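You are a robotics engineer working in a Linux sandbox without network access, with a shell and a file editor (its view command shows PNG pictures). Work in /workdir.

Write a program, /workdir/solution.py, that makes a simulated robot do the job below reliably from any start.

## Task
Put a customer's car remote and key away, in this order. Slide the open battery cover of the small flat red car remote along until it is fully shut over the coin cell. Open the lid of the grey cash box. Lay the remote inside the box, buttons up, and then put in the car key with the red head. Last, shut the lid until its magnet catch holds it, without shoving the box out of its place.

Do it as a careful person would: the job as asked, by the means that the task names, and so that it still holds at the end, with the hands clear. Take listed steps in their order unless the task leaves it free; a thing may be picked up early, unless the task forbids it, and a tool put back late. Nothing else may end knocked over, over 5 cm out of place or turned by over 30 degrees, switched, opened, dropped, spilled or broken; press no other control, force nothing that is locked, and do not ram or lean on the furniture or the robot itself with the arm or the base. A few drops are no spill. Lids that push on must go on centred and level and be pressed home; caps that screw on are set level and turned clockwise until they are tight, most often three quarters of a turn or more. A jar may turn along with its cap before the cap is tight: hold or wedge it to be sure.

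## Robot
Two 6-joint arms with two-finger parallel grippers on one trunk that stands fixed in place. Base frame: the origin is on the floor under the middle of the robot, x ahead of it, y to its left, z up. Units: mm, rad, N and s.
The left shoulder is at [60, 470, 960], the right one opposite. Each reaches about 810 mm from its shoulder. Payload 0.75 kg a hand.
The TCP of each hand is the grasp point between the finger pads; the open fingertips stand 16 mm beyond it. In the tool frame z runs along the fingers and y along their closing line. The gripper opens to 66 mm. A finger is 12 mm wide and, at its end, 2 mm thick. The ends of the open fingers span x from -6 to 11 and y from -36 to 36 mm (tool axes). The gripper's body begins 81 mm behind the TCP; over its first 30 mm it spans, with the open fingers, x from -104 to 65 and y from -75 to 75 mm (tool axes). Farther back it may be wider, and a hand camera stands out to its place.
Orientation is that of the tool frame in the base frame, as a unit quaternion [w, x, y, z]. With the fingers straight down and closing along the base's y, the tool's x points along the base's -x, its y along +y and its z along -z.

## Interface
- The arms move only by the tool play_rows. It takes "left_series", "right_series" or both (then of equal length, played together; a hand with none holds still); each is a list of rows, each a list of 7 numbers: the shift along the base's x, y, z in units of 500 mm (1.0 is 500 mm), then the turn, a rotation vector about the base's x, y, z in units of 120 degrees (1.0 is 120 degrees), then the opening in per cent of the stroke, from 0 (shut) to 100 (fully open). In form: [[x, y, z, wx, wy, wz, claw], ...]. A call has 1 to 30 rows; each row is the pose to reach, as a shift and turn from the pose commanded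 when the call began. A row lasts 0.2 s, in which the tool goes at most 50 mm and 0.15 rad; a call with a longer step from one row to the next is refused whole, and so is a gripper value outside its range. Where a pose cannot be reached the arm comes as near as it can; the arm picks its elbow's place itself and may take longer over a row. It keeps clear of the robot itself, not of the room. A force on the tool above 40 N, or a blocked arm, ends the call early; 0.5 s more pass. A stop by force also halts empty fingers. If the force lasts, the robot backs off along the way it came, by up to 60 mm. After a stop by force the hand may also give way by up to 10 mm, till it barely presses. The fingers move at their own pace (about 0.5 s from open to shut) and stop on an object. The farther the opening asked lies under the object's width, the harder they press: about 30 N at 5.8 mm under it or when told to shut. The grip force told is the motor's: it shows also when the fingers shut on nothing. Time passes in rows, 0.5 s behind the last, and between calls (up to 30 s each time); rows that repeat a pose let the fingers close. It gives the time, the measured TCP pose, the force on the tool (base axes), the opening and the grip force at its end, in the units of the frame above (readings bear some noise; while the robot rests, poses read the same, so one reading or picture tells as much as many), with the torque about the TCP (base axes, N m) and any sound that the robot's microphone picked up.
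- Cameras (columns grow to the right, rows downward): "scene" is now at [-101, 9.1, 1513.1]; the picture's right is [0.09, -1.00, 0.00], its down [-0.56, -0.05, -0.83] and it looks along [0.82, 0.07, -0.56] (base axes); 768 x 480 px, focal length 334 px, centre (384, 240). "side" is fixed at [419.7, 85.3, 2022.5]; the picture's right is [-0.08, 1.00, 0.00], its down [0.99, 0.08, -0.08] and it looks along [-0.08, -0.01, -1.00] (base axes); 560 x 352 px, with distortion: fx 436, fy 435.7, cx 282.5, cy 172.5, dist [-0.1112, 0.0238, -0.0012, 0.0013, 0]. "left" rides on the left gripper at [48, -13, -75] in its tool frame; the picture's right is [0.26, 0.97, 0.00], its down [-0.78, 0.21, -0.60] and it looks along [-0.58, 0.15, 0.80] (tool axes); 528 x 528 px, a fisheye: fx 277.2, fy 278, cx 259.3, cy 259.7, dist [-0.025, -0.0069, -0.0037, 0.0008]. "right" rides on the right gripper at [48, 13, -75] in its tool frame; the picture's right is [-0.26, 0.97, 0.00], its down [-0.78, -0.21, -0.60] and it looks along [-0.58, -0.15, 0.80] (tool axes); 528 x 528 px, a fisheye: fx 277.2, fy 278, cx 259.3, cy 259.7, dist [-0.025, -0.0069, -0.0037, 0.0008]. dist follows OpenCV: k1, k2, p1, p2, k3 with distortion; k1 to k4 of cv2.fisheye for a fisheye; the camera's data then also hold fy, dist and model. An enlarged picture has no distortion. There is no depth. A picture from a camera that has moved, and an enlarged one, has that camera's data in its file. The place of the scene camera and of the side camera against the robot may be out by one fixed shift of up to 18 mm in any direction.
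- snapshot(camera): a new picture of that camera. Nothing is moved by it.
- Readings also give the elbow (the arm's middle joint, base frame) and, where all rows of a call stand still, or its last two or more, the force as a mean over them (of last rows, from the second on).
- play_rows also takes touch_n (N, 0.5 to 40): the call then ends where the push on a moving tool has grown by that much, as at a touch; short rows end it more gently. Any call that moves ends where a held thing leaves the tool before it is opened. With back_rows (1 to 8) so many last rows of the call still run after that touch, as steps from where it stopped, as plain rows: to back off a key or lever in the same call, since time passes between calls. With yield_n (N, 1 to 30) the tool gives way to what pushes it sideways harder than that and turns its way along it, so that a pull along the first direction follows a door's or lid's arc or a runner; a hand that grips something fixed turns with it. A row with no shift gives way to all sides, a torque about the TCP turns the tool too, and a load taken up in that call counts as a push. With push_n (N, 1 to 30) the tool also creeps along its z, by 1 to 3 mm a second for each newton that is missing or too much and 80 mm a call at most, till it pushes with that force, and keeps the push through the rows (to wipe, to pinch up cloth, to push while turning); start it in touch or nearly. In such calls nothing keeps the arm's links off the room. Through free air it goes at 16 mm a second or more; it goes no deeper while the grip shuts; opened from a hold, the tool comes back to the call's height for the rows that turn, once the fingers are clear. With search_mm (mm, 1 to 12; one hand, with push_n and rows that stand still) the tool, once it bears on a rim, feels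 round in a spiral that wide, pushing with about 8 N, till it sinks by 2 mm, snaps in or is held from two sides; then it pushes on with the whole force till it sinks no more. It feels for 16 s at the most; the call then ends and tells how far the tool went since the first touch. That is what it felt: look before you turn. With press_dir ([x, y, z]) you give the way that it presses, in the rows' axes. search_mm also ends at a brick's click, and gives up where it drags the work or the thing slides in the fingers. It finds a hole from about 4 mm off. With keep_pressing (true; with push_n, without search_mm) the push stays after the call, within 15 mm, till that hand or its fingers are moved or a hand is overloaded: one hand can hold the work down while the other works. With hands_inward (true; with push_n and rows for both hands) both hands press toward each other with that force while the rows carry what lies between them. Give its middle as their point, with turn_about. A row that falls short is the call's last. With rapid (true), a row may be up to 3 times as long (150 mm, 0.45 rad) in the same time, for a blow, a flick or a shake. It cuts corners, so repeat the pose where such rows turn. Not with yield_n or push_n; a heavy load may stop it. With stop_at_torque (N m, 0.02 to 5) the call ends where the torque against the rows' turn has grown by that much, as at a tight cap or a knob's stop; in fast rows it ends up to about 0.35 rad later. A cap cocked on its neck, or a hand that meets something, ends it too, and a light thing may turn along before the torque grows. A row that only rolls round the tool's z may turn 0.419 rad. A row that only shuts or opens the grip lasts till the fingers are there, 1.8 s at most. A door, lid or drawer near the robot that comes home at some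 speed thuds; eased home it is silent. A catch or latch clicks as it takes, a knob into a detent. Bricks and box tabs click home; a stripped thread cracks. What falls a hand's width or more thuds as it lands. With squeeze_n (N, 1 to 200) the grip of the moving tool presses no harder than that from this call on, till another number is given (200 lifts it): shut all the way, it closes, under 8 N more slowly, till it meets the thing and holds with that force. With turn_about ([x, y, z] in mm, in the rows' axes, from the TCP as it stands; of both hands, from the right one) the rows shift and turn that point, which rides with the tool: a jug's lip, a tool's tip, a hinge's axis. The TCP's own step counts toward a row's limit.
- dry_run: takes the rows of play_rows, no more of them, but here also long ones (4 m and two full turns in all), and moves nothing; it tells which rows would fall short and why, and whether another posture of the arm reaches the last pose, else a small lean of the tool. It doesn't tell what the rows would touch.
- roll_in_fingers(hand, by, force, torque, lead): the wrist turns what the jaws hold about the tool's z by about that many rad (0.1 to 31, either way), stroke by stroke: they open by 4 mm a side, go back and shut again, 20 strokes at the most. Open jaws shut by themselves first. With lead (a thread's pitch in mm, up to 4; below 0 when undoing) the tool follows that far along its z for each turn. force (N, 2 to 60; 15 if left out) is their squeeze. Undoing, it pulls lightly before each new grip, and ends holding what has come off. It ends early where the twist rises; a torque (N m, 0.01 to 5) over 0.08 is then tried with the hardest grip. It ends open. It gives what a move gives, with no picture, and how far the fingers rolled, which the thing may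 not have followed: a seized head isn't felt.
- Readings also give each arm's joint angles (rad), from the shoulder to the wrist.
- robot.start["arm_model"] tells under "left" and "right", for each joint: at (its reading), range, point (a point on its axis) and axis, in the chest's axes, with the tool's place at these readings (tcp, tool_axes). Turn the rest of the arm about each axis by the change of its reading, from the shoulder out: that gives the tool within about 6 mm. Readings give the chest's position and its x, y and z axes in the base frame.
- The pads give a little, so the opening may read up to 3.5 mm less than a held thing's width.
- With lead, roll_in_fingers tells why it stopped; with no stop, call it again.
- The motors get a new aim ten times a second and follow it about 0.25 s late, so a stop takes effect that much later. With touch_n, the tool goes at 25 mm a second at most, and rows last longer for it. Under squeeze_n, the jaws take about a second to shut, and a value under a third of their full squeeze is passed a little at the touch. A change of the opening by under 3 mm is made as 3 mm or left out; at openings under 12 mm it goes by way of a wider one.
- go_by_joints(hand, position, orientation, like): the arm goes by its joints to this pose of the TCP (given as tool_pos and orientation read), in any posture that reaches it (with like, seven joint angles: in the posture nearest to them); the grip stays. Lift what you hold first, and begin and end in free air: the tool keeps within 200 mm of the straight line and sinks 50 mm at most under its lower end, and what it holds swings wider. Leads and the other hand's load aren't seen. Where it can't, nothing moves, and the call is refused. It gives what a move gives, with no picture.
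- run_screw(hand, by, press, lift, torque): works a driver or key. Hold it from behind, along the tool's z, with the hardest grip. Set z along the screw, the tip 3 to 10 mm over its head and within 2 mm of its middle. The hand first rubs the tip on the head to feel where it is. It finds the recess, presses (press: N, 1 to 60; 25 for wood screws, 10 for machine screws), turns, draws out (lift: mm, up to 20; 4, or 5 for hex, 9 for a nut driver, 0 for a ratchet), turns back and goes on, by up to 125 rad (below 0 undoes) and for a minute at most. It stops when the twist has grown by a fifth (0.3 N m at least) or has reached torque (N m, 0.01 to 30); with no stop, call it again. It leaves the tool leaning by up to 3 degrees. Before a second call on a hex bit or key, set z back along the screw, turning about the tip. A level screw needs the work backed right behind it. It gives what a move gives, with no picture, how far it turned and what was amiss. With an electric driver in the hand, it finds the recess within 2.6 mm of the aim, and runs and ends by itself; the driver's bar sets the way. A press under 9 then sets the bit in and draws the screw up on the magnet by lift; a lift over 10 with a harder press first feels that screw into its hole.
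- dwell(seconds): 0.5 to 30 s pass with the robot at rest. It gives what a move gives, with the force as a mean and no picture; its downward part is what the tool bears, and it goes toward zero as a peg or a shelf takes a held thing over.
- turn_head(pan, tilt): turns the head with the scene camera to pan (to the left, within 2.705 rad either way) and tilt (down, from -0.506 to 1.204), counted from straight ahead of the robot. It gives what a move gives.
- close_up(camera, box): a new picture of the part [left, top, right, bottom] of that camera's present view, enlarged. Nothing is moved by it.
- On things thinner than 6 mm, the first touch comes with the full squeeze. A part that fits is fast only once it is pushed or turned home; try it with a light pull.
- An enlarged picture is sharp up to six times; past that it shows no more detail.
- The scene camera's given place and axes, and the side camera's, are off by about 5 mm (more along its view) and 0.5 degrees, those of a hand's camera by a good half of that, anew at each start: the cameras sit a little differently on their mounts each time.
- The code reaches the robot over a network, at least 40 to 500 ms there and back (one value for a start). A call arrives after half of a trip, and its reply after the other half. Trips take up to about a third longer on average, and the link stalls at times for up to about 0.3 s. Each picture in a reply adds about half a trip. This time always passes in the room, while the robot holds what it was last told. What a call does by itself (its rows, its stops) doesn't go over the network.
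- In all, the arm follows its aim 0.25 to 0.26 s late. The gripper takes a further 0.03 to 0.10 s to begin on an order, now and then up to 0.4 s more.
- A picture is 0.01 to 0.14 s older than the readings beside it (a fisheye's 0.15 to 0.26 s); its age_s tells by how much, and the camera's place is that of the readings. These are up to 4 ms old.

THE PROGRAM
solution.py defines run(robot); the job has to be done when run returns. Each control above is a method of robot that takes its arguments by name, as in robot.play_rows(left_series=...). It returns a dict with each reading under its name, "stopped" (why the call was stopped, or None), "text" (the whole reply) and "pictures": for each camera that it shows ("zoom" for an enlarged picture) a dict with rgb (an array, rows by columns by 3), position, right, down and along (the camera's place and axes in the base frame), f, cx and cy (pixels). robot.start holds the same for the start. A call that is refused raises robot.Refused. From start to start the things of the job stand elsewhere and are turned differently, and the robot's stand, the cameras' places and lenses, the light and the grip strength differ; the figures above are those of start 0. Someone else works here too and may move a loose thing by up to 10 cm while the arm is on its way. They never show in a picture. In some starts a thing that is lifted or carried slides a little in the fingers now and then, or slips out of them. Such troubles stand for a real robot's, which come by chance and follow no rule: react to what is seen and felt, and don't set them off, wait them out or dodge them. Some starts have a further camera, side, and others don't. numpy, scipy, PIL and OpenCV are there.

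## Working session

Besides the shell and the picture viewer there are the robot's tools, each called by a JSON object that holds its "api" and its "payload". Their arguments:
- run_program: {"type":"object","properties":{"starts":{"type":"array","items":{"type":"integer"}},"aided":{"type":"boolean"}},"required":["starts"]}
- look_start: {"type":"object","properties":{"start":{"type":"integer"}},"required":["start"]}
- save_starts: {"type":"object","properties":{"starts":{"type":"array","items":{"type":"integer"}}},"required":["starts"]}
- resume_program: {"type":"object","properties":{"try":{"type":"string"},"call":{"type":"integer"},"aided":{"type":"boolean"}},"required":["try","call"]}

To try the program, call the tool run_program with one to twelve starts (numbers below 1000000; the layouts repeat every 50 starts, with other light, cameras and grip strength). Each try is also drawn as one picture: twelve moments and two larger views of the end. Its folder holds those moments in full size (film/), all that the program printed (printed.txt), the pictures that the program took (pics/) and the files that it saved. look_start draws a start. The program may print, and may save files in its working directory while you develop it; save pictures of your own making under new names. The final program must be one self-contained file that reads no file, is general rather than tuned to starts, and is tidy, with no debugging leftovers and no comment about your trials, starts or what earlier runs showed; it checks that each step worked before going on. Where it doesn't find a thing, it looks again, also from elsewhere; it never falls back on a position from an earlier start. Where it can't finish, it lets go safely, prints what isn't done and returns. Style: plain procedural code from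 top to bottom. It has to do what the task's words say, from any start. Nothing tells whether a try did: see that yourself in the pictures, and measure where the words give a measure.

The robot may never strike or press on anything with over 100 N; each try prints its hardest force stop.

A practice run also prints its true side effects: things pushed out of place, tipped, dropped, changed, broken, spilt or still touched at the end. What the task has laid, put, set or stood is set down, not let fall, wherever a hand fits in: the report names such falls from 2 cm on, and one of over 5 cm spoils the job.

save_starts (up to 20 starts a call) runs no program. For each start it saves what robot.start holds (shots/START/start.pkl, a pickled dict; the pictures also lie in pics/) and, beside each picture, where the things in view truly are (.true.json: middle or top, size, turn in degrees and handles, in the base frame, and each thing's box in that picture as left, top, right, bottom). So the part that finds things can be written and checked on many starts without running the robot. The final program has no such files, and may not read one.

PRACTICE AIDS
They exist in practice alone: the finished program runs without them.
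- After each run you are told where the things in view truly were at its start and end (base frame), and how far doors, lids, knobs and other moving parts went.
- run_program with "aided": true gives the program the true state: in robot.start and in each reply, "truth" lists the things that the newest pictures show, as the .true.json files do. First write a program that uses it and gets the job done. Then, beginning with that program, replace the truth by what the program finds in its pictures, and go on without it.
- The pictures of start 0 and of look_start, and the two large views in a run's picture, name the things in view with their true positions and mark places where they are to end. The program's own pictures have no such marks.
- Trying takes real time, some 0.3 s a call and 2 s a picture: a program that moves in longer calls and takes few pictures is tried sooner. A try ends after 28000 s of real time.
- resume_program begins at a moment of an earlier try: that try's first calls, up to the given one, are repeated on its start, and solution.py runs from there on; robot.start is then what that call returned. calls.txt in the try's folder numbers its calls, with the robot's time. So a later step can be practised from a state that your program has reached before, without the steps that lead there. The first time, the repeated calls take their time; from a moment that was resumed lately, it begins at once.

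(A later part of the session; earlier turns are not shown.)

{"api": "run_program", "payload": {"starts": [347,334,301,344,349,329,305,322,343,312,319,338]}}

```text
start 347: the program ran to its end; ended at 383 s after 188 calls; force stops 0; side effects: none; picture: runs/073_start347/film.png
truly, at the start (base frame, mm): red car remote battery cover middle [350.0, -24.0, 894.0], slid to 24.0 (shut 0.0, open 24.0); cash box lid middle [513.0, 21.0, 956.0], turned to -0.0 degrees (shut 0.0, open 105.0); red car remote middle [351.0, -24.0, 886.0], turned -94.0 degrees; car key middle [571.0, 343.0, 883.0], turned -110.0 degrees; blister pack middle [451.0, 429.0, 884.0], turned -88.0 degrees; blister pack middle [450.0, 519.0, 884.0], turned -87.0 degrees; blister pack middle [451.0, 609.0, 884.0], turned -91.0 degrees; access card middle [497.0, -372.0, 883.0], turned -91.0 degrees; battery pack middle [520.0, -620.0, 906.0], turned -82.0 degrees; card tray middle [530.0, -320.0, 886.0], turned -90.0 degrees; access card middle [563.0, -372.0, 883.0], turned -89.0 degrees; access card middle [497.0, -268.0, 883.0], turned -91.0 degrees; battery pack middle [510.0, -730.0, 906.0], turned -95.0 degrees; access card middle [563.0, -268.0, 883.0], turned -90.0 degrees
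truly, at the end (base frame, mm): red car remote battery cover middle [497.0, 60.0, 898.0], slid to 0.0 (shut 0.0, open 24.0); cash box lid middle [515.0, 20.0, 956.0], turned to -0.0 degrees (shut 0.0, open 105.0); red car remote middle [519.0, 58.0, 890.0], turned 86.0 degrees; car key middle [513.0, -9.0, 887.0], turned 149.0 degrees; blister pack middle [451.0, 429.0, 884.0], turned -88.0 degrees; blister pack middle [450.0, 519.0, 884.0], turned -87.0 degrees; blister pack middle [451.0, 609.0, 884.0], turned -91.0 degrees; access card middle [497.0, -372.0, 883.0], turned -91.0 degrees; battery pack middle [520.0, -620.0, 906.0], turned -82.0 degrees; card tray middle [530.0, -320.0, 886.0], turned -90.0 degrees; access card middle [563.0, -372.0, 883.0], turned -89.0 degrees; access card middle [497.0, -268.0, 883.0], turned -91.0 degrees; battery pack middle [510.0, -730.0, 906.0], turned -95.0 degrees; access card middle [563.0, -268.0, 883.0], turned -90.0 degrees
truly, parts that move: red car remote battery cover slides from 0 (shut) to 24 (open) mm: 24 at the start, -0 to 24 on the way, 0 at the end; cash box lid turns from 0 (shut) to 105 (open) degrees: -0 at the start, -0 to 105 on the way, -0 at the end; red car remote lock button slides from 0 (shut) to 2 (open) mm: -0 at the start, -0 to -0 on the way, -0 at the end; red car remote unlock button slides from 0 (shut) to 2 (open) mm: -0 at the start, -0 to -0 on the way, -0 at the end; label printer print button slides from 0 (shut) to 2 (open) mm: -0 at the start, -0 to -0 on the way, -0 at the end; electronics bench cards drawer slides from 0 (shut) to 330 (open) mm: 0 at the start, 0 to 0 on the way, 0 at the end; heat sealer arm turns from 0 (shut) to 28 (open) degrees: -0 at the start, -0 to -0 on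 the way, -0 at the end; label printer lid turns from 0 (shut) to 100 (open) degrees: -0 at the start, -0 to -0 on the way, -0 at the end

start 334: the program ran to its end; ended at 366 s after 178 calls; force stops 0; side effects: none; picture: runs/073_start334/film.png
truly, at the start (base frame, mm): red car remote battery cover middle [421.0, -248.0, 894.0], slid to 24.0 (shut 0.0, open 24.0); cash box lid middle [456.0, -15.0, 956.0], turned to -0.0 degrees (shut 0.0, open 105.0); red car remote middle [420.0, -249.0, 886.0], turned 127.0 degrees; car key middle [426.0, 224.0, 883.0], turned -4.0 degrees; blister pack middle [451.0, 509.0, 884.0], turned -91.0 degrees; blister pack middle [450.0, 419.0, 884.0], turned -87.0 degrees; blister pack middle [451.0, 329.0, 884.0], turned -88.0 degrees; coin cell middle [402.0, -262.0, 890.0], turned 127.0 degrees; red car remote unlock button middle [434.0, -227.0, 896.0], slid to -0.0 (shut 0.0, open 2.0); red car remote lock button middle [445.0, -242.0, 896.0], slid to -0.0 (shut 0.0, open 2.0); cash box middle [456.0, -13.0, 906.0], turned 3.0 degrees; access card middle [497.0, -368.0, 883.0], turned -91.0 degrees; key record middle [450.0, 780.0, 880.0], its own corners [[336.0, 648.0, 880.0], [545.0, 633.0, 880.0], [564.0, 912.0, 880.0], [355.0, 927.0, 880.0]], 100% lying open
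truly, at the end (base frame, mm): red car remote battery cover middle [418.0, -39.0, 898.0], slid to 0.0 (shut 0.0, open 24.0); cash box lid middle [453.0, -20.0, 956.0], turned to -0.0 degrees (shut 0.0, open 105.0); red car remote middle [416.0, -16.0, 890.0], turned -177.0 degrees; cash box top [453.0, -18.0, 884.0], turned 4.0 degrees; car key middle [515.0, -42.0, 887.0], turned -16.0 degrees; blister pack middle [451.0, 509.0, 884.0], turned -91.0 degrees; blister pack middle [450.0, 419.0, 884.0], turned -87.0 degrees; access card middle [497.0, -472.0, 883.0], turned -91.0 degrees; blister pack middle [451.0, 329.0, 884.0], turned -88.0 degrees; access card middle [497.0, -368.0, 883.0], turned -91.0 degrees; card tray middle [530.0, -420.0, 886.0], turned -90.0 degrees; access card middle [563.0, -472.0, 883.0], turned -89.0 degrees; access card middle [563.0, -368.0, 883.0], turned -90.0 degrees; battery pack middle [520.0, -720.0, 906.0], turned -82.0 degrees; key record middle [450.0, 780.0, 880.0], its own corners [[336.0, 648.0, 880.0], [545.0, 633.0, 880.0], [564.0, 912.0, 880.0], [355.0, 927.0, 880.0]], 100% lying open
truly, parts that move: red car remote battery cover slides from 0 (shut) to 24 (open) mm: 24 at the start, 0 to 24 on the way, 0 at the end; cash box lid turns from 0 (shut) to 105 (open) degrees: -0 at the start, -0 to 105 on the way, -0 at the end; red car remote unlock button slides from 0 (shut) to 2 (open) mm: -0 at the start, -0 to -0 on the way, -0 at the end; red car remote lock button slides from 0 (shut) to 2 (open) mm: -0 at the start, -0 to -0 on the way, -0 at the end; label printer print button slides from 0 (shut) to 2 (open) mm: -0 at the start, -0 to -0 on the way, -0 at the end; electronics bench cards drawer slides from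 0 (shut) to 330 (open) mm: 0 at the start, 0 to 0 on the way, 0 at the end; heat sealer arm turns from 0 (shut) to 28 (open) degrees: -0 at the start, -0 to -0 on the way, -0 at the end; label printer lid turns from 0 (shut) to 100 (open) degrees: -0 at the start, -0 to -0 on the way, -0 at the end

start 301: the program ran to its end; ended at 358 s after 175 calls; force stops 0; side effects: none; picture: runs/073_start301/film.png
truly, at the start (base frame, mm): red car remote battery cover middle [336.0, -190.0, 894.0], slid to 24.0 (shut 0.0, open 24.0); cash box lid middle [438.0, -19.0, 956.0], turned to -0.0 degrees (shut 0.0, open 105.0); red car remote middle [335.0, -191.0, 886.0], turned 139.0 degrees; car key middle [311.0, 208.0, 883.0], turned -104.0 degrees; blister pack middle [450.0, 469.0, 884.0], turned -87.0 degrees; blister pack middle [451.0, 379.0, 884.0], turned -88.0 degrees; blister pack middle [451.0, 559.0, 884.0], turned -91.0 degrees; access card middle [497.0, -422.0, 883.0], turned -91.0 degrees; access card middle [497.0, -318.0, 883.0], turned -91.0 degrees; card tray middle [530.0, -370.0, 886.0], turned -90.0 degrees; coin cell middle [321.0, -208.0, 890.0], turned 139.0 degrees; access card middle [563.0, -422.0, 883.0], turned -89.0 degrees; battery pack middle [520.0, -670.0, 906.0], turned -82.0 degrees; red car remote lock button middle [358.0, -179.0, 896.0], slid to -0.0 (shut 0.0, open 2.0); red car remote unlock button middle [343.0, -167.0, 896.0], slid to -0.0 (shut 0.0, open 2.0); access card middle [563.0, -318.0, 883.0], turned -90.0 degrees
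truly, at the end (base frame, mm): red car remote battery cover middle [405.0, 6.0, 898.0], slid to 0.0 (shut 0.0, open 24.0); cash box lid middle [435.0, -22.0, 956.0], turned to -0.0 degrees (shut 0.0, open 105.0); red car remote middle [402.0, -16.0, 890.0], turned -9.0 degrees; car key middle [505.0, -34.0, 887.0], turned -10.0 degrees; blister pack middle [450.0, 469.0, 884.0], turned -87.0 degrees; blister pack middle [451.0, 559.0, 884.0], turned -91.0 degrees; blister pack middle [451.0, 379.0, 884.0], turned -88.0 degrees; access card middle [497.0, -422.0, 883.0], turned -91.0 degrees; access card middle [497.0, -318.0, 883.0], turned -91.0 degrees; card tray middle [530.0, -370.0, 886.0], turned -90.0 degrees; access card middle [563.0, -422.0, 883.0], turned -89.0 degrees; battery pack middle [520.0, -670.0, 906.0], turned -82.0 degrees; access card middle [563.0, -318.0, 883.0], turned -90.0 degrees
truly, parts that move: red car remote battery cover slides from 0 (shut) to 24 (open) mm: 24 at the start, -0 to 24 on the way, 0 at the end; cash box lid turns from 0 (shut) to 105 (open) degrees: -0 at the start, -0 to 105 on the way, -0 at the end; red car remote lock button slides from 0 (shut) to 2 (open) mm: -0 at the start, -0 to -0 on the way, -0 at the end; red car remote unlock button slides from 0 (shut) to 2 (open) mm: -0 at the start, -0 to -0 on the way, -0 at the end; label printer print button slides from 0 (shut) to 2 (open) mm: -0 at the start, -0 to -0 on the way, -0 at the end; electronics bench cards drawer slides from 0 (shut) to 330 (open) mm: 0 at the start, 0 to 0 on the way, 0 at the end; label printer lid turns from 0 (shut) to 100 (open) degrees: -0 at the start, -0 to -0 on the way, -0 at the end; heat sealer arm turns from 0 (shut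) to 28 (open) degrees: -0 at the start, -0 to -0 on the way, -0 at the end

start 344: the program ran to its end; ended at 501 s after 218 calls; force stops 0; side effects: none; picture: runs/073_start344/film.png
truly, at the start (base frame, mm): red car remote battery cover middle [463.0, -209.0, 894.0], slid to 24.0 (shut 0.0, open 24.0); cash box lid middle [463.0, -38.0, 956.0], turned to -0.0 degrees (shut 0.0, open 105.0); red car remote middle [465.0, -209.0, 886.0], turned -90.0 degrees; car key middle [630.0, 276.0, 883.0], turned -151.0 degrees; blister pack middle [500.0, 469.0, 884.0], turned -87.0 degrees; blister pack middle [501.0, 559.0, 884.0], turned -91.0 degrees; blister pack middle [501.0, 379.0, 884.0], turned -88.0 degrees; red car remote unlock button middle [441.0, -219.0, 896.0], slid to -0.0 (shut 0.0, open 2.0); red car remote lock button middle [441.0, -200.0, 896.0], slid to -0.0 (shut 0.0, open 2.0); coin cell middle [487.0, -209.0, 890.0], turned -90.0 degrees; cash box middle [463.0, -36.0, 906.0], turned -12.0 degrees; access card middle [547.0, -318.0, 883.0], turned -91.0 degrees
truly, at the end (base frame, mm): red car remote battery cover middle [442.0, -9.0, 898.0], slid to -0.0 (shut 0.0, open 24.0); cash box lid middle [456.0, -44.0, 956.0], turned to -0.0 degrees (shut 0.0, open 105.0); red car remote middle [437.0, -31.0, 890.0], turned -14.0 degrees; car key middle [511.0, -52.0, 887.0], turned 166.0 degrees; blister pack middle [500.0, 469.0, 884.0], turned -87.0 degrees; blister pack middle [501.0, 559.0, 884.0], turned -91.0 degrees; blister pack middle [501.0, 379.0, 884.0], turned -88.0 degrees; access card middle [547.0, -422.0, 883.0], turned -91.0 degrees; access card middle [547.0, -318.0, 883.0], turned -91.0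 degrees; card tray middle [580.0, -370.0, 886.0], turned -90.0 degrees; access card middle [613.0, -422.0, 883.0], turned -89.0 degrees; battery pack middle [570.0, -670.0, 906.0], turned -82.0 degrees; access card middle [613.0, -318.0, 883.0], turned -90.0 degrees
truly, parts that move: red car remote battery cover slides from 0 (shut) to 24 (open) mm: 24 at the start, -0 to 24 on the way, -0 at the end; cash box lid turns from 0 (shut) to 105 (open) degrees: -0 at the start, -0 to 105 on the way, -0 at the end; red car remote unlock button slides from 0 (shut) to 2 (open) mm: -0 at the start, -0 to -0 on the way, -0 at the end; red car remote lock button slides from 0 (shut) to 2 (open) mm: -0 at the start, -0 to -0 on the way, -0 at the end; electronics bench cards drawer slides from 0 (shut) to 330 (open) mm: 0 at the start, 0 to 0 on the way, 0 at the end; label printer print button slides from 0 (shut) to 2 (open) mm: -0 at the start, -0 to -0 on the way, -0 at the end; heat sealer arm turns from 0 (shut) to 28 (open) degrees: -0 at the start, -0 to -0 on the way, -0 at the end; shop scale tare button slides from 0 (shut) to 2 (open) mm: -0 at the start, -0 to -0 on the way, -0 at the end

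start 349: the program ran to its end; ended at 878 s after 331 calls; force stops 0; side effects: none; picture: runs/073_start349/film.png
truly, at the start (base frame, mm): red car remote battery cover middle [386.0, -36.0, 894.0], slid to 24.0 (shut 0.0, open 24.0); cash box lid middle [496.0, 168.0, 956.0], turned to -0.0 degrees (shut 0.0, open 105.0); red car remote middle [385.0, -36.0, 886.0], turned 95.0 degrees; car key middle [464.0, 370.0, 883.0], turned 143.0 degrees; battery pack middle [520.0, -570.0, 906.0], turned -82.0 degrees; access card middle [497.0, -322.0, 883.0], turned -91.0 degrees; cash box middle [494.0, 168.0, 906.0], turned 88.0 degrees; battery pack middle [510.0, -680.0, 906.0], turned -95.0 degrees; red car remote unlock button middle [408.0, -25.0, 896.0], slid to -0.0 (shut 0.0, open 2.0); coin cell middle [363.0, -38.0, 890.0], turned 95.0 degrees; access card middle [563.0, -322.0, 883.0], turned -89.0 degrees; card tray middle [530.0, -270.0, 886.0], turned -90.0 degrees; red car remote lock button middle [410.0, -44.0, 896.0], slid to -0.0 (shut 0.0, open 2.0); access card middle [497.0, -218.0, 883.0], turned -91.0 degrees
truly, at the end (base frame, mm): red car remote battery cover middle [517.0, 176.0, 898.0], slid to 0.0 (shut 0.0, open 24.0); cash box lid middle [497.0, 161.0, 956.0], turned to -0.0 degrees (shut 0.0, open 105.0); red car remote middle [521.0, 153.0, 890.0], turned 8.0 degrees; car key middle [489.0, 218.0, 887.0], turned -172.0 degrees; blister pack middle [451.0, 479.0, 884.0], turned -88.0 degrees; blister pack middle [450.0, 569.0, 884.0], turned -87.0 degrees; blister pack middle [451.0, 659.0, 884.0], turned -91.0 degrees; battery pack middle [520.0, -570.0, 906.0], turned -82.0 degrees; access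 card middle [497.0, -322.0, 883.0], turned -91.0 degrees; battery pack middle [510.0, -680.0, 906.0], turned -95.0 degrees; access card middle [563.0, -322.0, 883.0], turned -89.0 degrees; card tray middle [530.0, -270.0, 886.0], turned -90.0 degrees; access card middle [497.0, -218.0, 883.0], turned -91.0 degrees; cash box middle [495.0, 162.0, 906.0], turned 89.0 degrees
truly, parts that move: red car remote battery cover slides from 0 (shut) to 24 (open) mm: 24 at the start, -0 to 24 on the way, 0 at the end; cash box lid turns from 0 (shut) to 105 (open) degrees: -0 at the start, -0 to 105 on the way, -0 at the end; red car remote unlock button slides from 0 (shut) to 2 (open) mm: -0 at the start, -0 to -0 on the way, -0 at the end; red car remote lock button slides from 0 (shut) to 2 (open) mm: -0 at the start, -0 to -0 on the way, -0 at the end; label printer print button slides from 0 (shut) to 2 (open) mm: -0 at the start, -0 to -0 on the way, -0 at the end; label printer lid turns from 0 (shut) to 100 (open) degrees: -0 at the start, -0 to -0 on the way, -0 at the end; electronics bench cards drawer slides from 0 (shut) to 330 (open) mm: 0 at the start, 0 to 0 on the way, 0 at the end; heat sealer arm turns from 0 (shut) to 28 (open) degrees: -0 at the start, -0 to -0 on the way, -0 at the end

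start 329: the program ran to its end; ended at 427 s after 208 calls; force stops 0; side effects: none; picture: runs/073_start329/film.png
truly, at the start (base frame, mm): red car remote battery cover middle [321.0, -12.0, 894.0], slid to 24.0 (shut 0.0, open 24.0); cash box lid middle [489.0, 36.0, 956.0], turned to -0.0 degrees (shut 0.0, open 105.0); red car remote middle [321.0, -13.0, 886.0], turned -171.0 degrees; car key middle [422.0, 322.0, 883.0], turned -58.0 degrees; blister pack middle [451.0, 429.0, 884.0], turned -88.0 degrees; blister pack middle [450.0, 519.0, 884.0], turned -87.0 degrees; blister pack middle [451.0, 609.0, 884.0], turned -91.0 degrees; access card middle [497.0, -372.0, 883.0], turned -91.0 degrees; battery pack middle [520.0, -620.0, 906.0], turned -82.0 degrees; card tray middle [530.0, -320.0, 886.0], turned -90.0 degrees; access card middle [563.0, -372.0, 883.0], turned -89.0 degrees; access card middle [497.0, -268.0, 883.0], turned -91.0 degrees; battery pack middle [510.0, -730.0, 906.0], turned -95.0 degrees; access card middle [563.0, -268.0, 883.0], turned -90.0 degrees
truly, at the end (base frame, mm): red car remote battery cover middle [503.0, 60.0, 898.0], slid to 0.0 (shut 0.0, open 24.0); cash box lid middle [493.0, 35.0, 956.0], turned to -0.0 degrees (shut 0.0, open 105.0); red car remote middle [485.0, 73.0, 890.0], turned -124.0 degrees; car key middle [501.0, -24.0, 887.0], turned -85.0 degrees; blister pack middle [451.0, 429.0, 884.0], turned -88.0 degrees; blister pack middle [450.0, 519.0, 884.0], turned -87.0 degrees; blister pack middle [451.0, 609.0, 884.0], turned -91.0 degrees; access card middle [497.0, -372.0, 883.0], turned -91.0 degrees; battery pack middle [520.0, -620.0, 906.0], turned -82.0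 degrees; card tray middle [530.0, -320.0, 886.0], turned -90.0 degrees; access card middle [497.0, -268.0, 883.0], turned -91.0 degrees; access card middle [563.0, -372.0, 883.0], turned -89.0 degrees; battery pack middle [510.0, -730.0, 906.0], turned -95.0 degrees; access card middle [563.0, -268.0, 883.0], turned -90.0 degrees
truly, parts that move: red car remote battery cover slides from 0 (shut) to 24 (open) mm: 24 at the start, -0 to 24 on the way, 0 at the end; cash box lid turns from 0 (shut) to 105 (open) degrees: -0 at the start, -0 to 105 on the way, -0 at the end; red car remote lock button slides from 0 (shut) to 2 (open) mm: -0 at the start, -0 to -0 on the way, -0 at the end; red car remote unlock button slides from 0 (shut) to 2 (open) mm: -0 at the start, -0 to -0 on the way, -0 at the end; label printer print button slides from 0 (shut) to 2 (open) mm: -0 at the start, -0 to -0 on the way, -0 at the end; electronics bench cards drawer slides from 0 (shut) to 330 (open) mm: 0 at the start, 0 to 0 on the way, 0 at the end; label printer lid turns from 0 (shut) to 100 (open) degrees: -0 at the start, -0 to -0 on the way, -0 at the end; heat sealer arm turns from 0 (shut) to 28 (open) degrees: -0 at the start, -0 to -0 on the way, -0 at the end

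start 305: the program ran to its end; ended at 657 s after 280 calls; force stops 0; side effects: none; picture: runs/073_start305/film.png
truly, at the start (base frame, mm): red car remote battery cover middle [362.0, -194.0, 894.0], slid to 24.0 (shut 0.0, open 24.0); cash box lid middle [423.0, 32.0, 956.0], turned to -0.0 degrees (shut 0.0, open 105.0); red car remote middle [363.0, -194.0, 886.0], turned -102.0 degrees; cash box top [422.0, 30.0, 884.0], turned 139.0 degrees; car key middle [510.0, 230.0, 883.0], turned 87.0 degrees; blister pack middle [451.0, 509.0, 884.0], turned -91.0 degrees; blister pack middle [450.0, 419.0, 884.0], turned -87.0 degrees; access card middle [497.0, -472.0, 883.0], turned -91.0 degrees; blister pack middle [451.0, 329.0, 884.0], turned -88.0 degrees; access card middle [497.0, -368.0, 883.0], turned -91.0 degrees; card tray middle [530.0, -420.0, 886.0], turned -90.0 degrees; access card middle [563.0, -472.0, 883.0], turned -89.0 degrees; red car remote unlock button middle [338.0, -198.0, 896.0], slid to -0.0 (shut 0.0, open 2.0); coin cell middle [385.0, -198.0, 890.0], turned -102.0 degrees; access card middle [563.0, -368.0, 883.0], turned -90.0 degrees; red car remote lock button middle [341.0, -180.0, 896.0], slid to -0.0 (shut 0.0, open 2.0)
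truly, at the end (base frame, mm): red car remote battery cover middle [412.0, 37.0, 898.0], slid to 0.0 (shut 0.0, open 24.0); cash box lid middle [426.0, 33.0, 956.0], turned to -0.0 degrees (shut 0.0, open 105.0); red car remote middle [427.0, 20.0, 890.0], turned 40.0 degrees; cash box top [424.0, 31.0, 884.0], turned 140.0 degrees; car key middle [382.0, 77.0, 887.0], turned 59.0 degrees; blister pack middle [451.0, 509.0, 884.0], turned -91.0 degrees; blister pack middle [450.0, 419.0, 884.0], turned -87.0 degrees; access card middle [497.0, -472.0, 883.0], turned -91.0 degrees; blister pack middle [451.0, 329.0, 884.0], turned -88.0 degrees; access card middle [497.0, -368.0, 883.0], turned -91.0 degrees; card tray middle [530.0, -420.0, 886.0], turned -90.0 degrees; access card middle [563.0, -472.0, 883.0], turned -89.0 degrees; access card middle [563.0, -368.0, 883.0], turned -90.0 degrees; battery pack middle [520.0, -720.0, 906.0], turned -82.0 degrees; key record middle [450.0, 780.0, 880.0], its own corners [[336.0, 648.0, 880.0], [545.0, 633.0, 880.0], [564.0, 912.0, 880.0], [355.0, 927.0, 880.0]], 100% lying open
truly, parts that move: red car remote battery cover slides from 0 (shut) to 24 (open) mm: 24 at the start, -0 to 24 on the way, 0 at the end; cash box lid turns from 0 (shut) to 105 (open) degrees: -0 at the start, -0 to 105 on the way, -0 at the end; red car remote unlock button slides from 0 (shut) to 2 (open) mm: -0 at the start, -0 to -0 on the way, -0 at the end; red car remote lock button slides from 0 (shut) to 2 (open) mm: -0 at the start, -0 to -0 on the way, -0 at the end; electronics bench cards drawer slides from 0 (shut) to 330 (open) mm: 0 at the start, 0 to 0 on the way, 0 at the end; label printer print button slides from 0 (shut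) to 2 (open) mm: -0 at the start, -0 to -0 on the way, -0 at the end; heat sealer arm turns from 0 (shut) to 28 (open) degrees: -0 at the start, -0 to -0 on the way, -0 at the end; label printer lid turns from 0 (shut) to 100 (open) degrees: -0 at the start, -0 to -0 on the way, -0 at the end

start 322: the program ran to its end; ended at 373 s after 172 calls; force stops 0; side effects: none; picture: runs/073_start322/film.png
truly, at the start (base frame, mm): red car remote battery cover middle [406.0, -132.0, 894.0], slid to 24.0 (shut 0.0, open 24.0); cash box lid middle [418.0, 160.0, 956.0], turned to -0.0 degrees (shut 0.0, open 105.0); red car remote middle [407.0, -131.0, 886.0], turned -21.0 degrees; car key middle [358.0, 338.0, 883.0], turned -1.0 degrees; access card middle [497.0, -372.0, 883.0], turned -91.0 degrees; cash box middle [420.0, 159.0, 906.0], turned -131.0 degrees; battery pack middle [520.0, -620.0, 906.0], turned -82.0 degrees; card tray middle [530.0, -320.0, 886.0], turned -90.0 degrees; access card middle [563.0, -372.0, 883.0], turned -89.0 degrees; access card middle [497.0, -268.0, 883.0], turned -91.0 degrees; blister pack middle [451.0, 429.0, 884.0], turned -88.0 degrees; battery pack middle [510.0, -730.0, 906.0], turned -95.0 degrees; red car remote unlock button middle [407.0, -157.0, 896.0], slid to -0.0 (shut 0.0, open 2.0); red car remote lock button middle [389.0, -150.0, 896.0], slid to -0.0 (shut 0.0, open 2.0); access card middle [563.0, -268.0, 883.0], turned -90.0 degrees
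truly, at the end (base frame, mm): red car remote battery cover middle [421.0, 138.0, 898.0], slid to 0.0 (shut 0.0, open 24.0); cash box lid middle [417.0, 160.0, 956.0], turned to -0.0 degrees (shut 0.0, open 105.0); red car remote middle [403.0, 124.0, 890.0], turned -52.0 degrees; car key middle [455.0, 204.0, 887.0], turned -51.0 degrees; blister pack middle [451.0, 429.0, 884.0], turned -88.0 degrees; blister pack middle [450.0, 519.0, 884.0], turned -87.0 degrees; blister pack middle [451.0, 609.0, 884.0], turned -91.0 degrees; access card middle [497.0, -372.0, 883.0], turned -91.0 degrees; battery pack middle [520.0, -620.0, 906.0], turned -82.0 degrees; card tray middle [530.0, -320.0, 886.0], turned -90.0 degrees; access card middle [497.0, -268.0, 883.0], turned -91.0 degrees; access card middle [563.0, -372.0, 883.0], turned -89.0 degrees; cash box middle [419.0, 158.0, 906.0], turned -131.0 degrees; battery pack middle [510.0, -730.0, 906.0], turned -95.0 degrees; access card middle [563.0, -268.0, 883.0], turned -90.0 degrees
truly, parts that move: red car remote battery cover slides from 0 (shut) to 24 (open) mm: 24 at the start, 0 to 24 on the way, 0 at the end; cash box lid turns from 0 (shut) to 105 (open) degrees: -0 at the start, -0 to 105 on the way, -0 at the end; red car remote unlock button slides from 0 (shut) to 2 (open) mm: -0 at the start, -0 to -0 on the way, -0 at the end; red car remote lock button slides from 0 (shut) to 2 (open) mm: -0 at the start, -0 to -0 on the way, -0 at the end; label printer print button slides from 0 (shut) to 2 (open) mm: -0 at the start, -0 to -0 on the way, -0 at the end; electronics bench cards drawer slides from 0 (shut) to 330 (open) mm: 0 at the start, 0 to 0 on the way, 0 at the end; heat sealer arm turns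 from 0 (shut) to 28 (open) degrees: -0 at the start, -0 to -0 on the way, -0 at the end; label printer lid turns from 0 (shut) to 100 (open) degrees: -0 at the start, -0 to -0 on the way, -0 at the end

start 343: the program ran to its end; ended at 404 s after 189 calls; force stops 0; side effects: none; picture: runs/073_start343/film.png
truly, at the start (base frame, mm): red car remote battery cover middle [454.0, -207.0, 894.0], slid to 24.0 (shut 0.0, open 24.0); cash box lid middle [429.0, -8.0, 956.0], turned to -0.0 degrees (shut 0.0, open 105.0); red car remote middle [453.0, -207.0, 886.0], turned 92.0 degrees; car key middle [524.0, 225.0, 883.0], turned -133.0 degrees; blister pack middle [450.0, 469.0, 884.0], turned -87.0 degrees; blister pack middle [451.0, 559.0, 884.0], turned -91.0 degrees; blister pack middle [451.0, 379.0, 884.0], turned -88.0 degrees; access card middle [497.0, -422.0, 883.0], turned -91.0 degrees; access card middle [497.0, -318.0, 883.0], turned -91.0 degrees; card tray middle [530.0, -370.0, 886.0], turned -90.0 degrees; access card middle [563.0, -422.0, 883.0], turned -89.0 degrees; battery pack middle [520.0, -670.0, 906.0], turned -82.0 degrees; coin cell middle [431.0, -208.0, 890.0], turned 92.0 degrees; red car remote lock button middle [477.0, -216.0, 896.0], slid to -0.0 (shut 0.0, open 2.0); access card middle [563.0, -318.0, 883.0], turned -90.0 degrees; red car remote unlock button middle [477.0, -197.0, 896.0], slid to -0.0 (shut 0.0, open 2.0)
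truly, at the end (base frame, mm): red car remote battery cover middle [391.0, 4.0, 898.0], slid to 0.0 (shut 0.0, open 24.0); cash box lid middle [431.0, -10.0, 956.0], turned to -0.0 degrees (shut 0.0, open 105.0); red car remote middle [408.0, 19.0, 890.0], turned 132.0 degrees; car key middle [436.0, -59.0, 887.0], turned -68.0 degrees; blister pack middle [450.0, 469.0, 884.0], turned -87.0 degrees; blister pack middle [451.0, 379.0, 884.0], turned -88.0 degrees; blister pack middle [451.0, 559.0, 884.0], turned -91.0 degrees; access card middle [497.0, -422.0, 883.0], turned -91.0 degrees; access card middle [497.0, -318.0, 883.0], turned -91.0 degrees; card tray middle [530.0, -370.0, 886.0], turned -90.0 degrees; access card middle [563.0, -422.0, 883.0], turned -89.0 degrees; battery pack middle [520.0, -670.0, 906.0], turned -82.0 degrees; access card middle [563.0, -318.0, 883.0], turned -90.0 degrees
truly, parts that move: red car remote battery cover slides from 0 (shut) to 24 (open) mm: 24 at the start, -0 to 24 on the way, 0 at the end; cash box lid turns from 0 (shut) to 105 (open) degrees: -0 at the start, -0 to 105 on the way, -0 at the end; red car remote lock button slides from 0 (shut) to 2 (open) mm: -0 at the start, -0 to -0 on the way, -0 at the end; red car remote unlock button slides from 0 (shut) to 2 (open) mm: -0 at the start, -0 to -0 on the way, -0 at the end; electronics bench cards drawer slides from 0 (shut) to 330 (open) mm: 0 at the start, 0 to 0 on the way, 0 at the end; label printer print button slides from 0 (shut) to 2 (open) mm: -0 at the start, -0 to -0 on the way, -0 at the end; heat sealer arm turns from 0 (shut) to 28 (open) degrees: -0 at the start, -0 to -0 on the way, -0 at the end; label printer lid turns from 0 (shut)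 to 100 (open) degrees: -0 at the start, -0 to -0 on the way, -0 at the end

start 312: the program ran to its end; ended at 382 s after 176 calls; force stops 0; side effects: none; picture: runs/073_start312/film.png
truly, at the start (base frame, mm): red car remote battery cover middle [440.0, -135.0, 894.0], slid to 24.0 (shut 0.0, open 24.0); cash box lid middle [518.0, 80.0, 956.0], turned to -0.0 degrees (shut 0.0, open 105.0); red car remote middle [439.0, -136.0, 886.0], turned 122.0 degrees; car key middle [381.0, 175.0, 883.0], turned -3.0 degrees; blister pack middle [451.0, 429.0, 884.0], turned -88.0 degrees; blister pack middle [450.0, 519.0, 884.0], turned -87.0 degrees; blister pack middle [451.0, 609.0, 884.0], turned -91.0 degrees; access card middle [497.0, -372.0, 883.0], turned -91.0 degrees; battery pack middle [520.0, -620.0, 906.0], turned -82.0 degrees; card tray middle [530.0, -320.0, 886.0], turned -90.0 degrees; access card middle [563.0, -372.0, 883.0], turned -89.0 degrees; access card middle [497.0, -268.0, 883.0], turned -91.0 degrees; battery pack middle [510.0, -730.0, 906.0], turned -95.0 degrees; access card middle [563.0, -268.0, 883.0], turned -90.0 degrees; coin cell middle [420.0, -148.0, 890.0], turned 122.0 degrees
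truly, at the end (base frame, mm): red car remote battery cover middle [539.0, 114.0, 898.0], slid to 0.0 (shut 0.0, open 24.0); cash box lid middle [516.0, 73.0, 956.0], turned to -0.0 degrees (shut 0.0, open 105.0); red car remote middle [517.0, 113.0, 890.0], turned -86.0 degrees; cash box top [518.0, 73.0, 884.0], turned -86.0 degrees; car key middle [529.0, 34.0, 887.0], turned -67.0 degrees; blister pack middle [451.0, 429.0, 884.0], turned -88.0 degrees; blister pack middle [450.0, 519.0, 884.0], turned -87.0 degrees; blister pack middle [451.0, 609.0, 884.0], turned -91.0 degrees; access card middle [497.0, -372.0, 883.0], turned -91.0 degrees; battery pack middle [520.0, -620.0, 906.0], turned -82.0 degrees; card tray middle [530.0, -320.0, 886.0], turned -90.0 degrees; access card middle [563.0, -372.0, 883.0], turned -89.0 degrees; access card middle [497.0, -268.0, 883.0], turned -91.0 degrees; battery pack middle [510.0, -730.0, 906.0], turned -95.0 degrees; access card middle [563.0, -268.0, 883.0], turned -90.0 degrees
truly, parts that move: red car remote battery cover slides from 0 (shut) to 24 (open) mm: 24 at the start, -0 to 24 on the way, 0 at the end; cash box lid turns from 0 (shut) to 105 (open) degrees: -0 at the start, -0 to 105 on the way, -0 at the end; red car remote unlock button slides from 0 (shut) to 2 (open) mm: -0 at the start, -0 to -0 on the way, -0 at the end; label printer print button slides from 0 (shut) to 2 (open) mm: -0 at the start, -0 to -0 on the way, -0 at the end; red car remote lock button slides from 0 (shut) to 2 (open) mm: -0 at the start, -0 to -0 on the way, -0 at the end; label printer lid turns from 0 (shut) to 100 (open) degrees: -0 at the start, -0 to -0 on the way, -0 at the end; electronics bench cards drawer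 slides from 0 (shut) to 330 (open) mm: 0 at the start, 0 to 0 on the way, 0 at the end; heat sealer arm turns from 0 (shut) to 28 (open) degrees: -0 at the start, -0 to -0 on the way, -0 at the end

start 319: the program ran to its end; ended at 592 s after 285 calls; force stops 0; side effects: none; picture: runs/073_start319/film.png
truly, at the start (base frame, mm): red car remote battery cover middle [326.0, -20.0, 894.0], slid to 24.0 (shut 0.0, open 24.0); cash box lid middle [455.0, 33.0, 956.0], turned to -0.0 degrees (shut 0.0, open 105.0); red car remote middle [326.0, -21.0, 886.0], turned 178.0 degrees; car key middle [561.0, 278.0, 883.0], turned -80.0 degrees; blister pack middle [451.0, 429.0, 884.0], turned -88.0 degrees; blister pack middle [450.0, 519.0, 884.0], turned -87.0 degrees; blister pack middle [451.0, 609.0, 884.0], turned -91.0 degrees; access card middle [497.0, -372.0, 883.0], turned -91.0 degrees; battery pack middle [520.0, -620.0, 906.0], turned -82.0 degrees; card tray middle [530.0, -320.0, 886.0], turned -90.0 degrees; access card middle [563.0, -372.0, 883.0], turned -89.0 degrees; access card middle [497.0, -268.0, 883.0], turned -91.0 degrees; battery pack middle [510.0, -730.0, 906.0], turned -95.0 degrees; access card middle [563.0, -268.0, 883.0], turned -90.0 degrees
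truly, at the end (base frame, mm): red car remote battery cover middle [472.0, 67.0, 898.0], slid to 0.0 (shut 0.0, open 24.0); cash box lid middle [462.0, 37.0, 956.0], turned to -0.0 degrees (shut 0.0, open 105.0); red car remote middle [454.0, 80.0, 890.0], turned -126.0 degrees; car key middle [436.0, -4.0, 887.0], turned -106.0 degrees; blister pack middle [451.0, 429.0, 884.0], turned -88.0 degrees; blister pack middle [450.0, 519.0, 884.0], turned -87.0 degrees; blister pack middle [451.0, 609.0, 884.0], turned -91.0 degrees; access card middle [497.0, -372.0, 883.0], turned -91.0 degrees; battery pack middle [520.0, -620.0, 906.0], turned -82.0 degrees; card tray middle [530.0, -320.0, 886.0], turned -90.0 degrees; access card middle [497.0, -268.0, 883.0], turned -91.0 degrees; access card middle [563.0, -372.0, 883.0], turned -89.0 degrees; battery pack middle [510.0, -730.0, 906.0], turned -95.0 degrees; access card middle [563.0, -268.0, 883.0], turned -90.0 degrees
truly, parts that move: red car remote battery cover slides from 0 (shut) to 24 (open) mm: 24 at the start, -0 to 24 on the way, 0 at the end; cash box lid turns from 0 (shut) to 105 (open) degrees: -0 at the start, -0 to 105 on the way, -0 at the end; red car remote lock button slides from 0 (shut) to 2 (open) mm: -0 at the start, -0 to -0 on the way, -0 at the end; red car remote unlock button slides from 0 (shut) to 2 (open) mm: -0 at the start, -0 to -0 on the way, -0 at the end; label printer print button slides from 0 (shut) to 2 (open) mm: -0 at the start, -0 to -0 on the way, -0 at the end; electronics bench cards drawer slides from 0 (shut) to 330 (open) mm: 0 at the start, 0 to 0 on the way, 0 at the end; label printer lid turns from 0 (shut) to 100 (open) degrees: -0 at the start, -0 to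 -0 on the way, -0 at the end; heat sealer arm turns from 0 (shut) to 28 (open) degrees: -0 at the start, -0 to -0 on the way, -0 at the end

start 338: the program ran to its end; ended at 365 s after 165 calls; force stops 0; side effects: none; picture: runs/073_start338/film.png
truly, at the start (base frame, mm): red car remote battery cover middle [384.0, -208.0, 894.0], slid to 24.0 (shut 0.0, open 24.0); cash box lid middle [445.0, -29.0, 956.0], turned to -0.0 degrees (shut 0.0, open 105.0); red car remote middle [384.0, -209.0, 886.0], turned -161.0 degrees; car key middle [346.0, 129.0, 883.0], turned -140.0 degrees; blister pack middle [450.0, 469.0, 884.0], turned -87.0 degrees; blister pack middle [451.0, 559.0, 884.0], turned -91.0 degrees; blister pack middle [451.0, 379.0, 884.0], turned -88.0 degrees; access card middle [497.0, -422.0, 883.0], turned -91.0 degrees; access card middle [497.0, -318.0, 883.0], turned -91.0 degrees; card tray middle [530.0, -370.0, 886.0], turned -90.0 degrees; coin cell middle [391.0, -230.0, 890.0], turned -161.0 degrees; access card middle [563.0, -422.0, 883.0], turned -89.0 degrees; battery pack middle [520.0, -670.0, 906.0], turned -82.0 degrees; red car remote unlock button middle [367.0, -189.0, 896.0], slid to -0.0 (shut 0.0, open 2.0); red car remote lock button middle [385.0, -183.0, 896.0], slid to -0.0 (shut 0.0, open 2.0); access card middle [563.0, -318.0, 883.0], turned -90.0 degrees
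truly, at the end (base frame, mm): cash box lid middle [414.0, -46.0, 956.0], turned to -0.0 degrees (shut 0.0, open 105.0); red car remote middle [420.0, -75.0, 890.0], turned 100.0 degrees; car key middle [464.0, -1.0, 887.0], turned -143.0 degrees; blister pack middle [450.0, 469.0, 884.0], turned -87.0 degrees; blister pack middle [451.0, 559.0, 884.0], turned -91.0 degrees; blister pack middle [451.0, 379.0, 884.0], turned -88.0 degrees; access card middle [497.0, -422.0, 883.0], turned -91.0 degrees; access card middle [497.0, -318.0, 883.0], turned -91.0 degrees; card tray middle [530.0, -370.0, 886.0], turned -90.0 degrees; access card middle [563.0, -422.0, 883.0], turned -89.0 degrees; battery pack middle [520.0, -670.0, 906.0], turned -82.0 degrees; access card middle [563.0, -318.0, 883.0], turned -90.0 degrees
truly, parts that move: red car remote battery cover slides from 0 (shut) to 24 (open) mm: 24 at the start, 0 to 24 on the way, 0 at the end; cash box lid turns from 0 (shut) to 105 (open) degrees: -0 at the start, -0 to 105 on the way, -0 at the end; red car remote unlock button slides from 0 (shut) to 2 (open) mm: -0 at the start, -0 to -0 on the way, -0 at the end; red car remote lock button slides from 0 (shut) to 2 (open) mm: -0 at the start, -0 to -0 on the way, -0 at the end; label printer print button slides from 0 (shut) to 2 (open) mm: -0 at the start, -0 to -0 on the way, -0 at the end; electronics bench cards drawer slides from 0 (shut) to 330 (open) mm: 0 at the start, 0 to 0 on the way, 0 at the end; label printer lid turns from 0 (shut) to 100 (open) degrees: -0 at the start, -0 to -0 on the way, -0 at the end
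```

```bash
cd /workdir; for d in runs/073_*; do echo "$d: $(cat $d/printed.txt | head -5)"; done; ls runs/073_start338 runs/073_start338/film; cat runs/073_start338/calls.txt | cut -c1-150 | tail -70; cat src/d_find.py
```

```text
runs/073_start301: 
runs/073_start305: 
runs/073_start312: 
runs/073_start319: 
runs/073_start322: 
runs/073_start329: 
runs/073_start334: 
runs/073_start338: 
runs/073_start343: 
runs/073_start344: 
runs/073_start347: 
runs/073_start349: 
runs/073_start338:
calls.txt
film
film.png
pics
printed.txt
solution.py

runs/073_start338/film:
00_0s.png
01_23s.png
02_36s.png
03_61s.png
04_85s.png
05_110s.png
06_160s.png
07_181s.png
08_229s.png
09_274s.png
10_322s.png
11_365s.png
96 192.4 s play_rows
97 197.9 s play_rows
98 201.8 s play_rows
99 206.7 s play_rows
100 206.9 s snapshot
101 212.2 s play_rows
102 214.2 s play_rows
103 216.4 s play_rows
104 218.9 s play_rows
105 219.1 s snapshot
106 225.8 s play_rows
107 229.1 s play_rows
108 229.3 s snapshot
109 229.8 s close_up
110 230.6 s close_up
111 236.5 s play_rows
112 236.7 s snapshot
113 239.3 s play_rows
114 239.5 s snapshot
115 241.6 s play_rows
116 243.3 s play_rows
117 244.6 s play_rows
118 247.4 s play_rows
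119 250.2 s play_rows
120 255.6 s play_rows
121 255.8 s snapshot
122 260.8 s play_rows
123 263.1 s play_rows
124 265.4 s play_rows
125 267.9 s play_rows
126 268.1 s snapshot
127 274.0 s play_rows
128 274.3 s snapshot
129 274.8 s close_up
130 280.2 s play_rows
131 283.9 s play_rows
132 284.1 s snapshot
133 288.8 s play_rows
134 289.0 s snapshot
135 294.1 s play_rows
136 300.9 s play_rows
137 302.8 s play_rows
138 306.7 s play_rows
139 309.2 s play_rows
140 314.0 s play_rows
141 319.1 s play_rows
142 321.4 s play_rows
143 321.6 s snapshot
144 322.1 s close_up
145 322.4 s snapshot
146 323.0 s close_up
147 328.5 s play_rows
148 332.8 s play_rows
149 333.0 s snapshot
150 333.4 s snapshot
151 336.3 s play_rows
152 336.5 s snapshot
153 339.2 s play_rows
154 340.9 s play_rows
155 342.3 s play_rows
156 345.0 s play_rows
157 346.7 s play_rows
158 348.2 s play_rows
159 349.7 s play_rows
160 351.4 s play_rows
161 353.9 s play_rows
162 359.4 s play_rows
163 363.7 s play_rows
164 363.9 s snapshot
165 364.4 s close_up
# ---------------------------------------------------------------- looking for the things

def bench_front(picture):
    """How far ahead of the robot the bench's top begins: where it first darkens on the way to the robot."""
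    x, y = np.meshgrid(np.arange(400, 180, -2.0), np.arange(-450, 451, 10.0), indexing="ij")
    light = sample(picture, picture["light"], np.stack([x, y, BENCH + 0 * x], -1))
    drop = np.median(light[:-4] - light[4:], 1)
    first = np.argmax(drop > 0.3 * min(drop.max(), 0.2))
    return x[first + np.argmax(drop[first:first + 4]) + 2, 0]


def the_right_way(picture, name, place, axes):
    """Of a pose and its half turn, the one with the box's tab or the key's blade on the proper side."""
    measure = frontness if name == "box" else bladeness
    return max((axes, axes @ about(2, np.pi)), key=lambda a: measure(picture, place, a))


def resting_place(picture, place):
    """Where a thing lies that shows at a place on the bench: there, on the shut lid or in the open box."""
    box_place, box_axes = S.things["box"]
    nearer = place + (picture["position"] - place) * (FLOOR if S.lid else LID_TOP) / (picture["position"][2] - BENCH)
    return nearer if np.all(np.abs((nearer - box_place) @ box_axes)[:2] < (BOX_X, BOX_Y)) else place


def box_has_moved(pose):
    """What the box bears has gone with it; so has its own place, if it was someone else who moved it."""
    def along(place, axes):
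        return pose[0] + rotation @ (place - old_place), rotation @ axes

    old_place, old_axes = S.things["box"]
    rotation = pose[1] @ old_axes.T
    S.things.update({name: along(*borne) for name, borne in S.things.items() if borne[0][2] > BENCH + 1})
    if S.box_home and not S.box_touched and norm(pose[0] - old_place) > 25:
        S.box_home = along(*S.box_home)


def behind_box(picture, name):
    """Whether the box hides any of the place where a thing was last seen."""
    points = footprint(name, *present_pose(name))
    return sample(picture, without(picture, "box", 6)["clear"], points).mean() < 0.9


def find(picture, camera, name):
    """Looks for a thing all over the bench and notes its pose. False if the picture doesn't show it.

    A thing that the box has come to hide keeps its noted pose, which the hand that goes for it checks.
    """
    if name != "box" and name in S.things and behind_box(picture, name):
        return True
    known = name == "box" and name in S.things
    noted = None if name == "box" else S.things.pop(name, None)
    if known:
        yaws = yaw_of(S.things[name][1]) + np.arange(-30, 31, 5) * DEG
        place, axes, score, lid = max(((*search(picture, name, S.things[name][0], (110, 110), lid, yaws), lid)
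                                       for lid in (0.0, LID_STOP)), key=lambda found: found[2])
    else:
        place, lid = search(picture, name, vec(490, 80, BENCH), (230, 500))[0], 0.0
        place, axes, score = search(picture, name, place if name == "box" else resting_place(picture, place), (30, 30))
    if score < 0.4:
        return False
    close, level = enlarged(picture, camera, place + (50 * UP if name == "box" else 0), 220 if name == "box" else 75), place[2]
    reaches = (12, 8, 6, 4, 3) if name == "box" else (4, 3, 2, 2)
    place, axes, quality, _ = fit(close, name, place, axes, reaches, vec(20, 20, 3, 0.01, 0.01, 0.2), place, lid)
    if quality < 0.45:
        return False
    if name == "key" and noted and norm(place - noted[0]) < 35:
        axes = axes @ about(2, np.pi * (axes[:, 0] @ noted[1][:, 0] < 0))
    elif name != "remote" and not known:
        axes = the_right_way(close, name, place, axes)
    pose = (vec(*place[:2], level), about(2, yaw_of(axes)))
    if known:
        box_has_moved(pose)
        S.lid = lid
    S.things[name] = pose
    return True


def survey(names):
    """Finds things with the head's camera, or failing that with those of the hands from several places."""
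    for hand in HANDS:
        go_home(hand)
    missing = list(names)
    for spot, camera in [(None, "scene"), *itertools.product(((480, 350), (370, 150), (480, 480)), HANDS)]:
        if spot:
            tip = vec(spot[0], spot[1] * np.sign(SHOULDER[camera][1]), BENCH + 290)
            travel(camera, joints_for(camera, tip, tool_axes(vec(0.35, 0, -1), EY)), STROKE)
        picture = snapshot(camera)
        if camera == "scene":
            S.view, S.front = picture, bench_front(picture)
        missing = [name for name in missing if not find(picture, camera, name)]
        if spot:
            go_home(camera)
        if not missing:
            S.box_touched = False
            return
    raise Stuck("the " + " and the ".join(missing) + " can't be seen")


def best_fit(picture, place, axes, spread, tip, lid):
    """Fits the box from many poses scattered round the one given, and then round the best that were found."""
    def rank(found):
        rotation = found[1] @ axes.T
        change = np.r_[found[0] - tip - rotation @ (place - tip), rotvec_of(rotation)]
        return 0.006 * np.sum((change / spread) ** 2) - found[2]

    fits = [fit(picture, "box", place, axes, (14, 10, 7, 5, 3, 2), spread, tip, lid)]
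    rounds = (24, 0, 1.0, (12, 8, 5, 3, 2)), (12, 4, 0.6, (7, 5, 3, 2)), (6, 2, 0.3, (4, 3, 2, 2))
    for count, parents, scatter, reaches in rounds:
        seeds = fits[:parents] or [(place, axes, 0, lid)]
        for (p, a, _, angle), change in zip(itertools.cycle(seeds), scatter * spread * S.chance.normal(size=(count, 6))):
            p, a = tip + turn(change[3:]) @ (p - tip) + change[:3], turn(change[3:]) @ a
            fits.append(fit(picture, "box", p, a, reaches, spread, tip, angle if 0 < lid < LID_STOP else lid))
        fits.sort(key=rank)
    return fits[0]


def sight(hand, name, within=0, lid=0.0):
    """Corrects the frame that a hand works in by its own camera, and gives the picture.

    The thing is sought within so many mm, or else taken to be nearly in place. None if it isn't there.
    """
    picture, tip, tilt = snapshot(hand), read_tip(hand), S.tilt[hand]
    place, axes = S.frame[hand]
    spread = UNSIGHTED if within else SIGHTED
    if within > 35 or within and name != "box":
        turns, rises = (np.arange(-20, 21, 5), (0,)) if name == "box" else (np.arange(0, 360, 10), (0, -12, 12))
        place, axes, score = max((search(picture, name, place + rise * UP, (within, within), lid, yaw_of(axes) + turns * DEG)
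                                  for rise in rises), key=lambda found: found[2])
        if score < 0.3:
            return None
    place, axes = tip + tilt @ (place - tip), tilt @ axes
    if name == "box":
        place, axes, quality, picture["lid"] = best_fit(picture, place, axes, spread, tip, lid)
    else:
        place, axes, quality, _ = fit(picture, name, place, axes, (6, 4, 3, 2, 1, 1), spread, tip)
    picture["pose"], picture["quality"] = (place, axes), quality
    if quality < (0.4 if name == "box" else 0.5):
        return None
    if name == "box" and not lid and facing_lock((picture["position"] - place) @ axes):
        offset = lock_offset(picture, place, axes)
        if offset is not None:
            place, axes = fit(picture, name, place + offset * axes[:, 0], axes, (4, 3, 2, 2), spread, tip)[:2]
    if name == "key" and within:
        axes = the_right_way(picture, name, place, axes)
    S.tilt[hand] = tilt = turn(np.cross(UP, axes[:, 2]))
    S.frame[hand] = (tip + (place - tip) @ tilt, about(2, yaw_of(tilt.T @ axes)))
    return picture


def box_is_elsewhere():
    """Whether the head's camera shows the shut box well away from where it was noted."""
    place, axes = S.things["box"]
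    yaws = yaw_of(axes) + np.arange(-20, 21, 10) * DEG
    return norm(search(snapshot("scene"), "box", place, (110, 110), 0.0, yaws)[0] - place) > 30


def arrive(hand, name, tip, axes, width, lid=0.0):
    """Brings a hand to a pose near a thing and sights it. False if it doesn't lie as noted; the note is then put right."""
    if not approach(hand, name, tip, axes, width):
        return False
    if name == "box" and not (lid or S.box_touched or S.attempt > 2) and box_is_elsewhere():
        return False
    seen = sight(hand, name, 30 if name == "box" else 50, lid) is not None
    if seen and abs(yaw_of(S.things[name][1].T @ S.frame[hand][1])) < 20 * DEG:
        return True
    if name != "box":
        level = S.things.pop(name)[0][2]
        if seen:
            S.things[name] = (vec(*S.frame[hand][0][:2], level), S.frame[hand][1])
    return False


def seen_by_hand(hand):
    """How far from its noted place a hand finds the box when it looks down at it. None if it doesn't find it."""
    place, axes = S.things["box"]
    onward = unit((place - SHOULDER[hand]) * (1, 1, 0))
    back = max(50, norm((place - SHOULDER[hand])[:2]) - 530)
    pose = tool_axes(0.55 * onward - UP, np.cross(UP, onward))
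    approach(hand, "box", (200 * UP - back * onward) @ axes, axes.T @ pose, STROKE)
    picture = sight(hand, "box", 50)
    go_home(hand)
    return None if picture is None else (S.frame[hand][0] - place) * (1, 1, 0)


def align_head_camera():
    """Measures how far the head's camera is out against the arms, and notes the box's own place."""
    survey(("box",))
    for _ in range(3):
        place = S.things["box"][0]
        shifts = [shift for shift in map(seen_by_hand, HANDS) if shift is not None]
        survey(("box",))
        if shifts and norm(S.things["box"][0] - place) < 6:
            S.head_shift = np.mean(shifts, 0)
            break
    place, axes = S.things["box"]
    S.box_home = S.things["box"] = (place + S.head_shift, axes)
```

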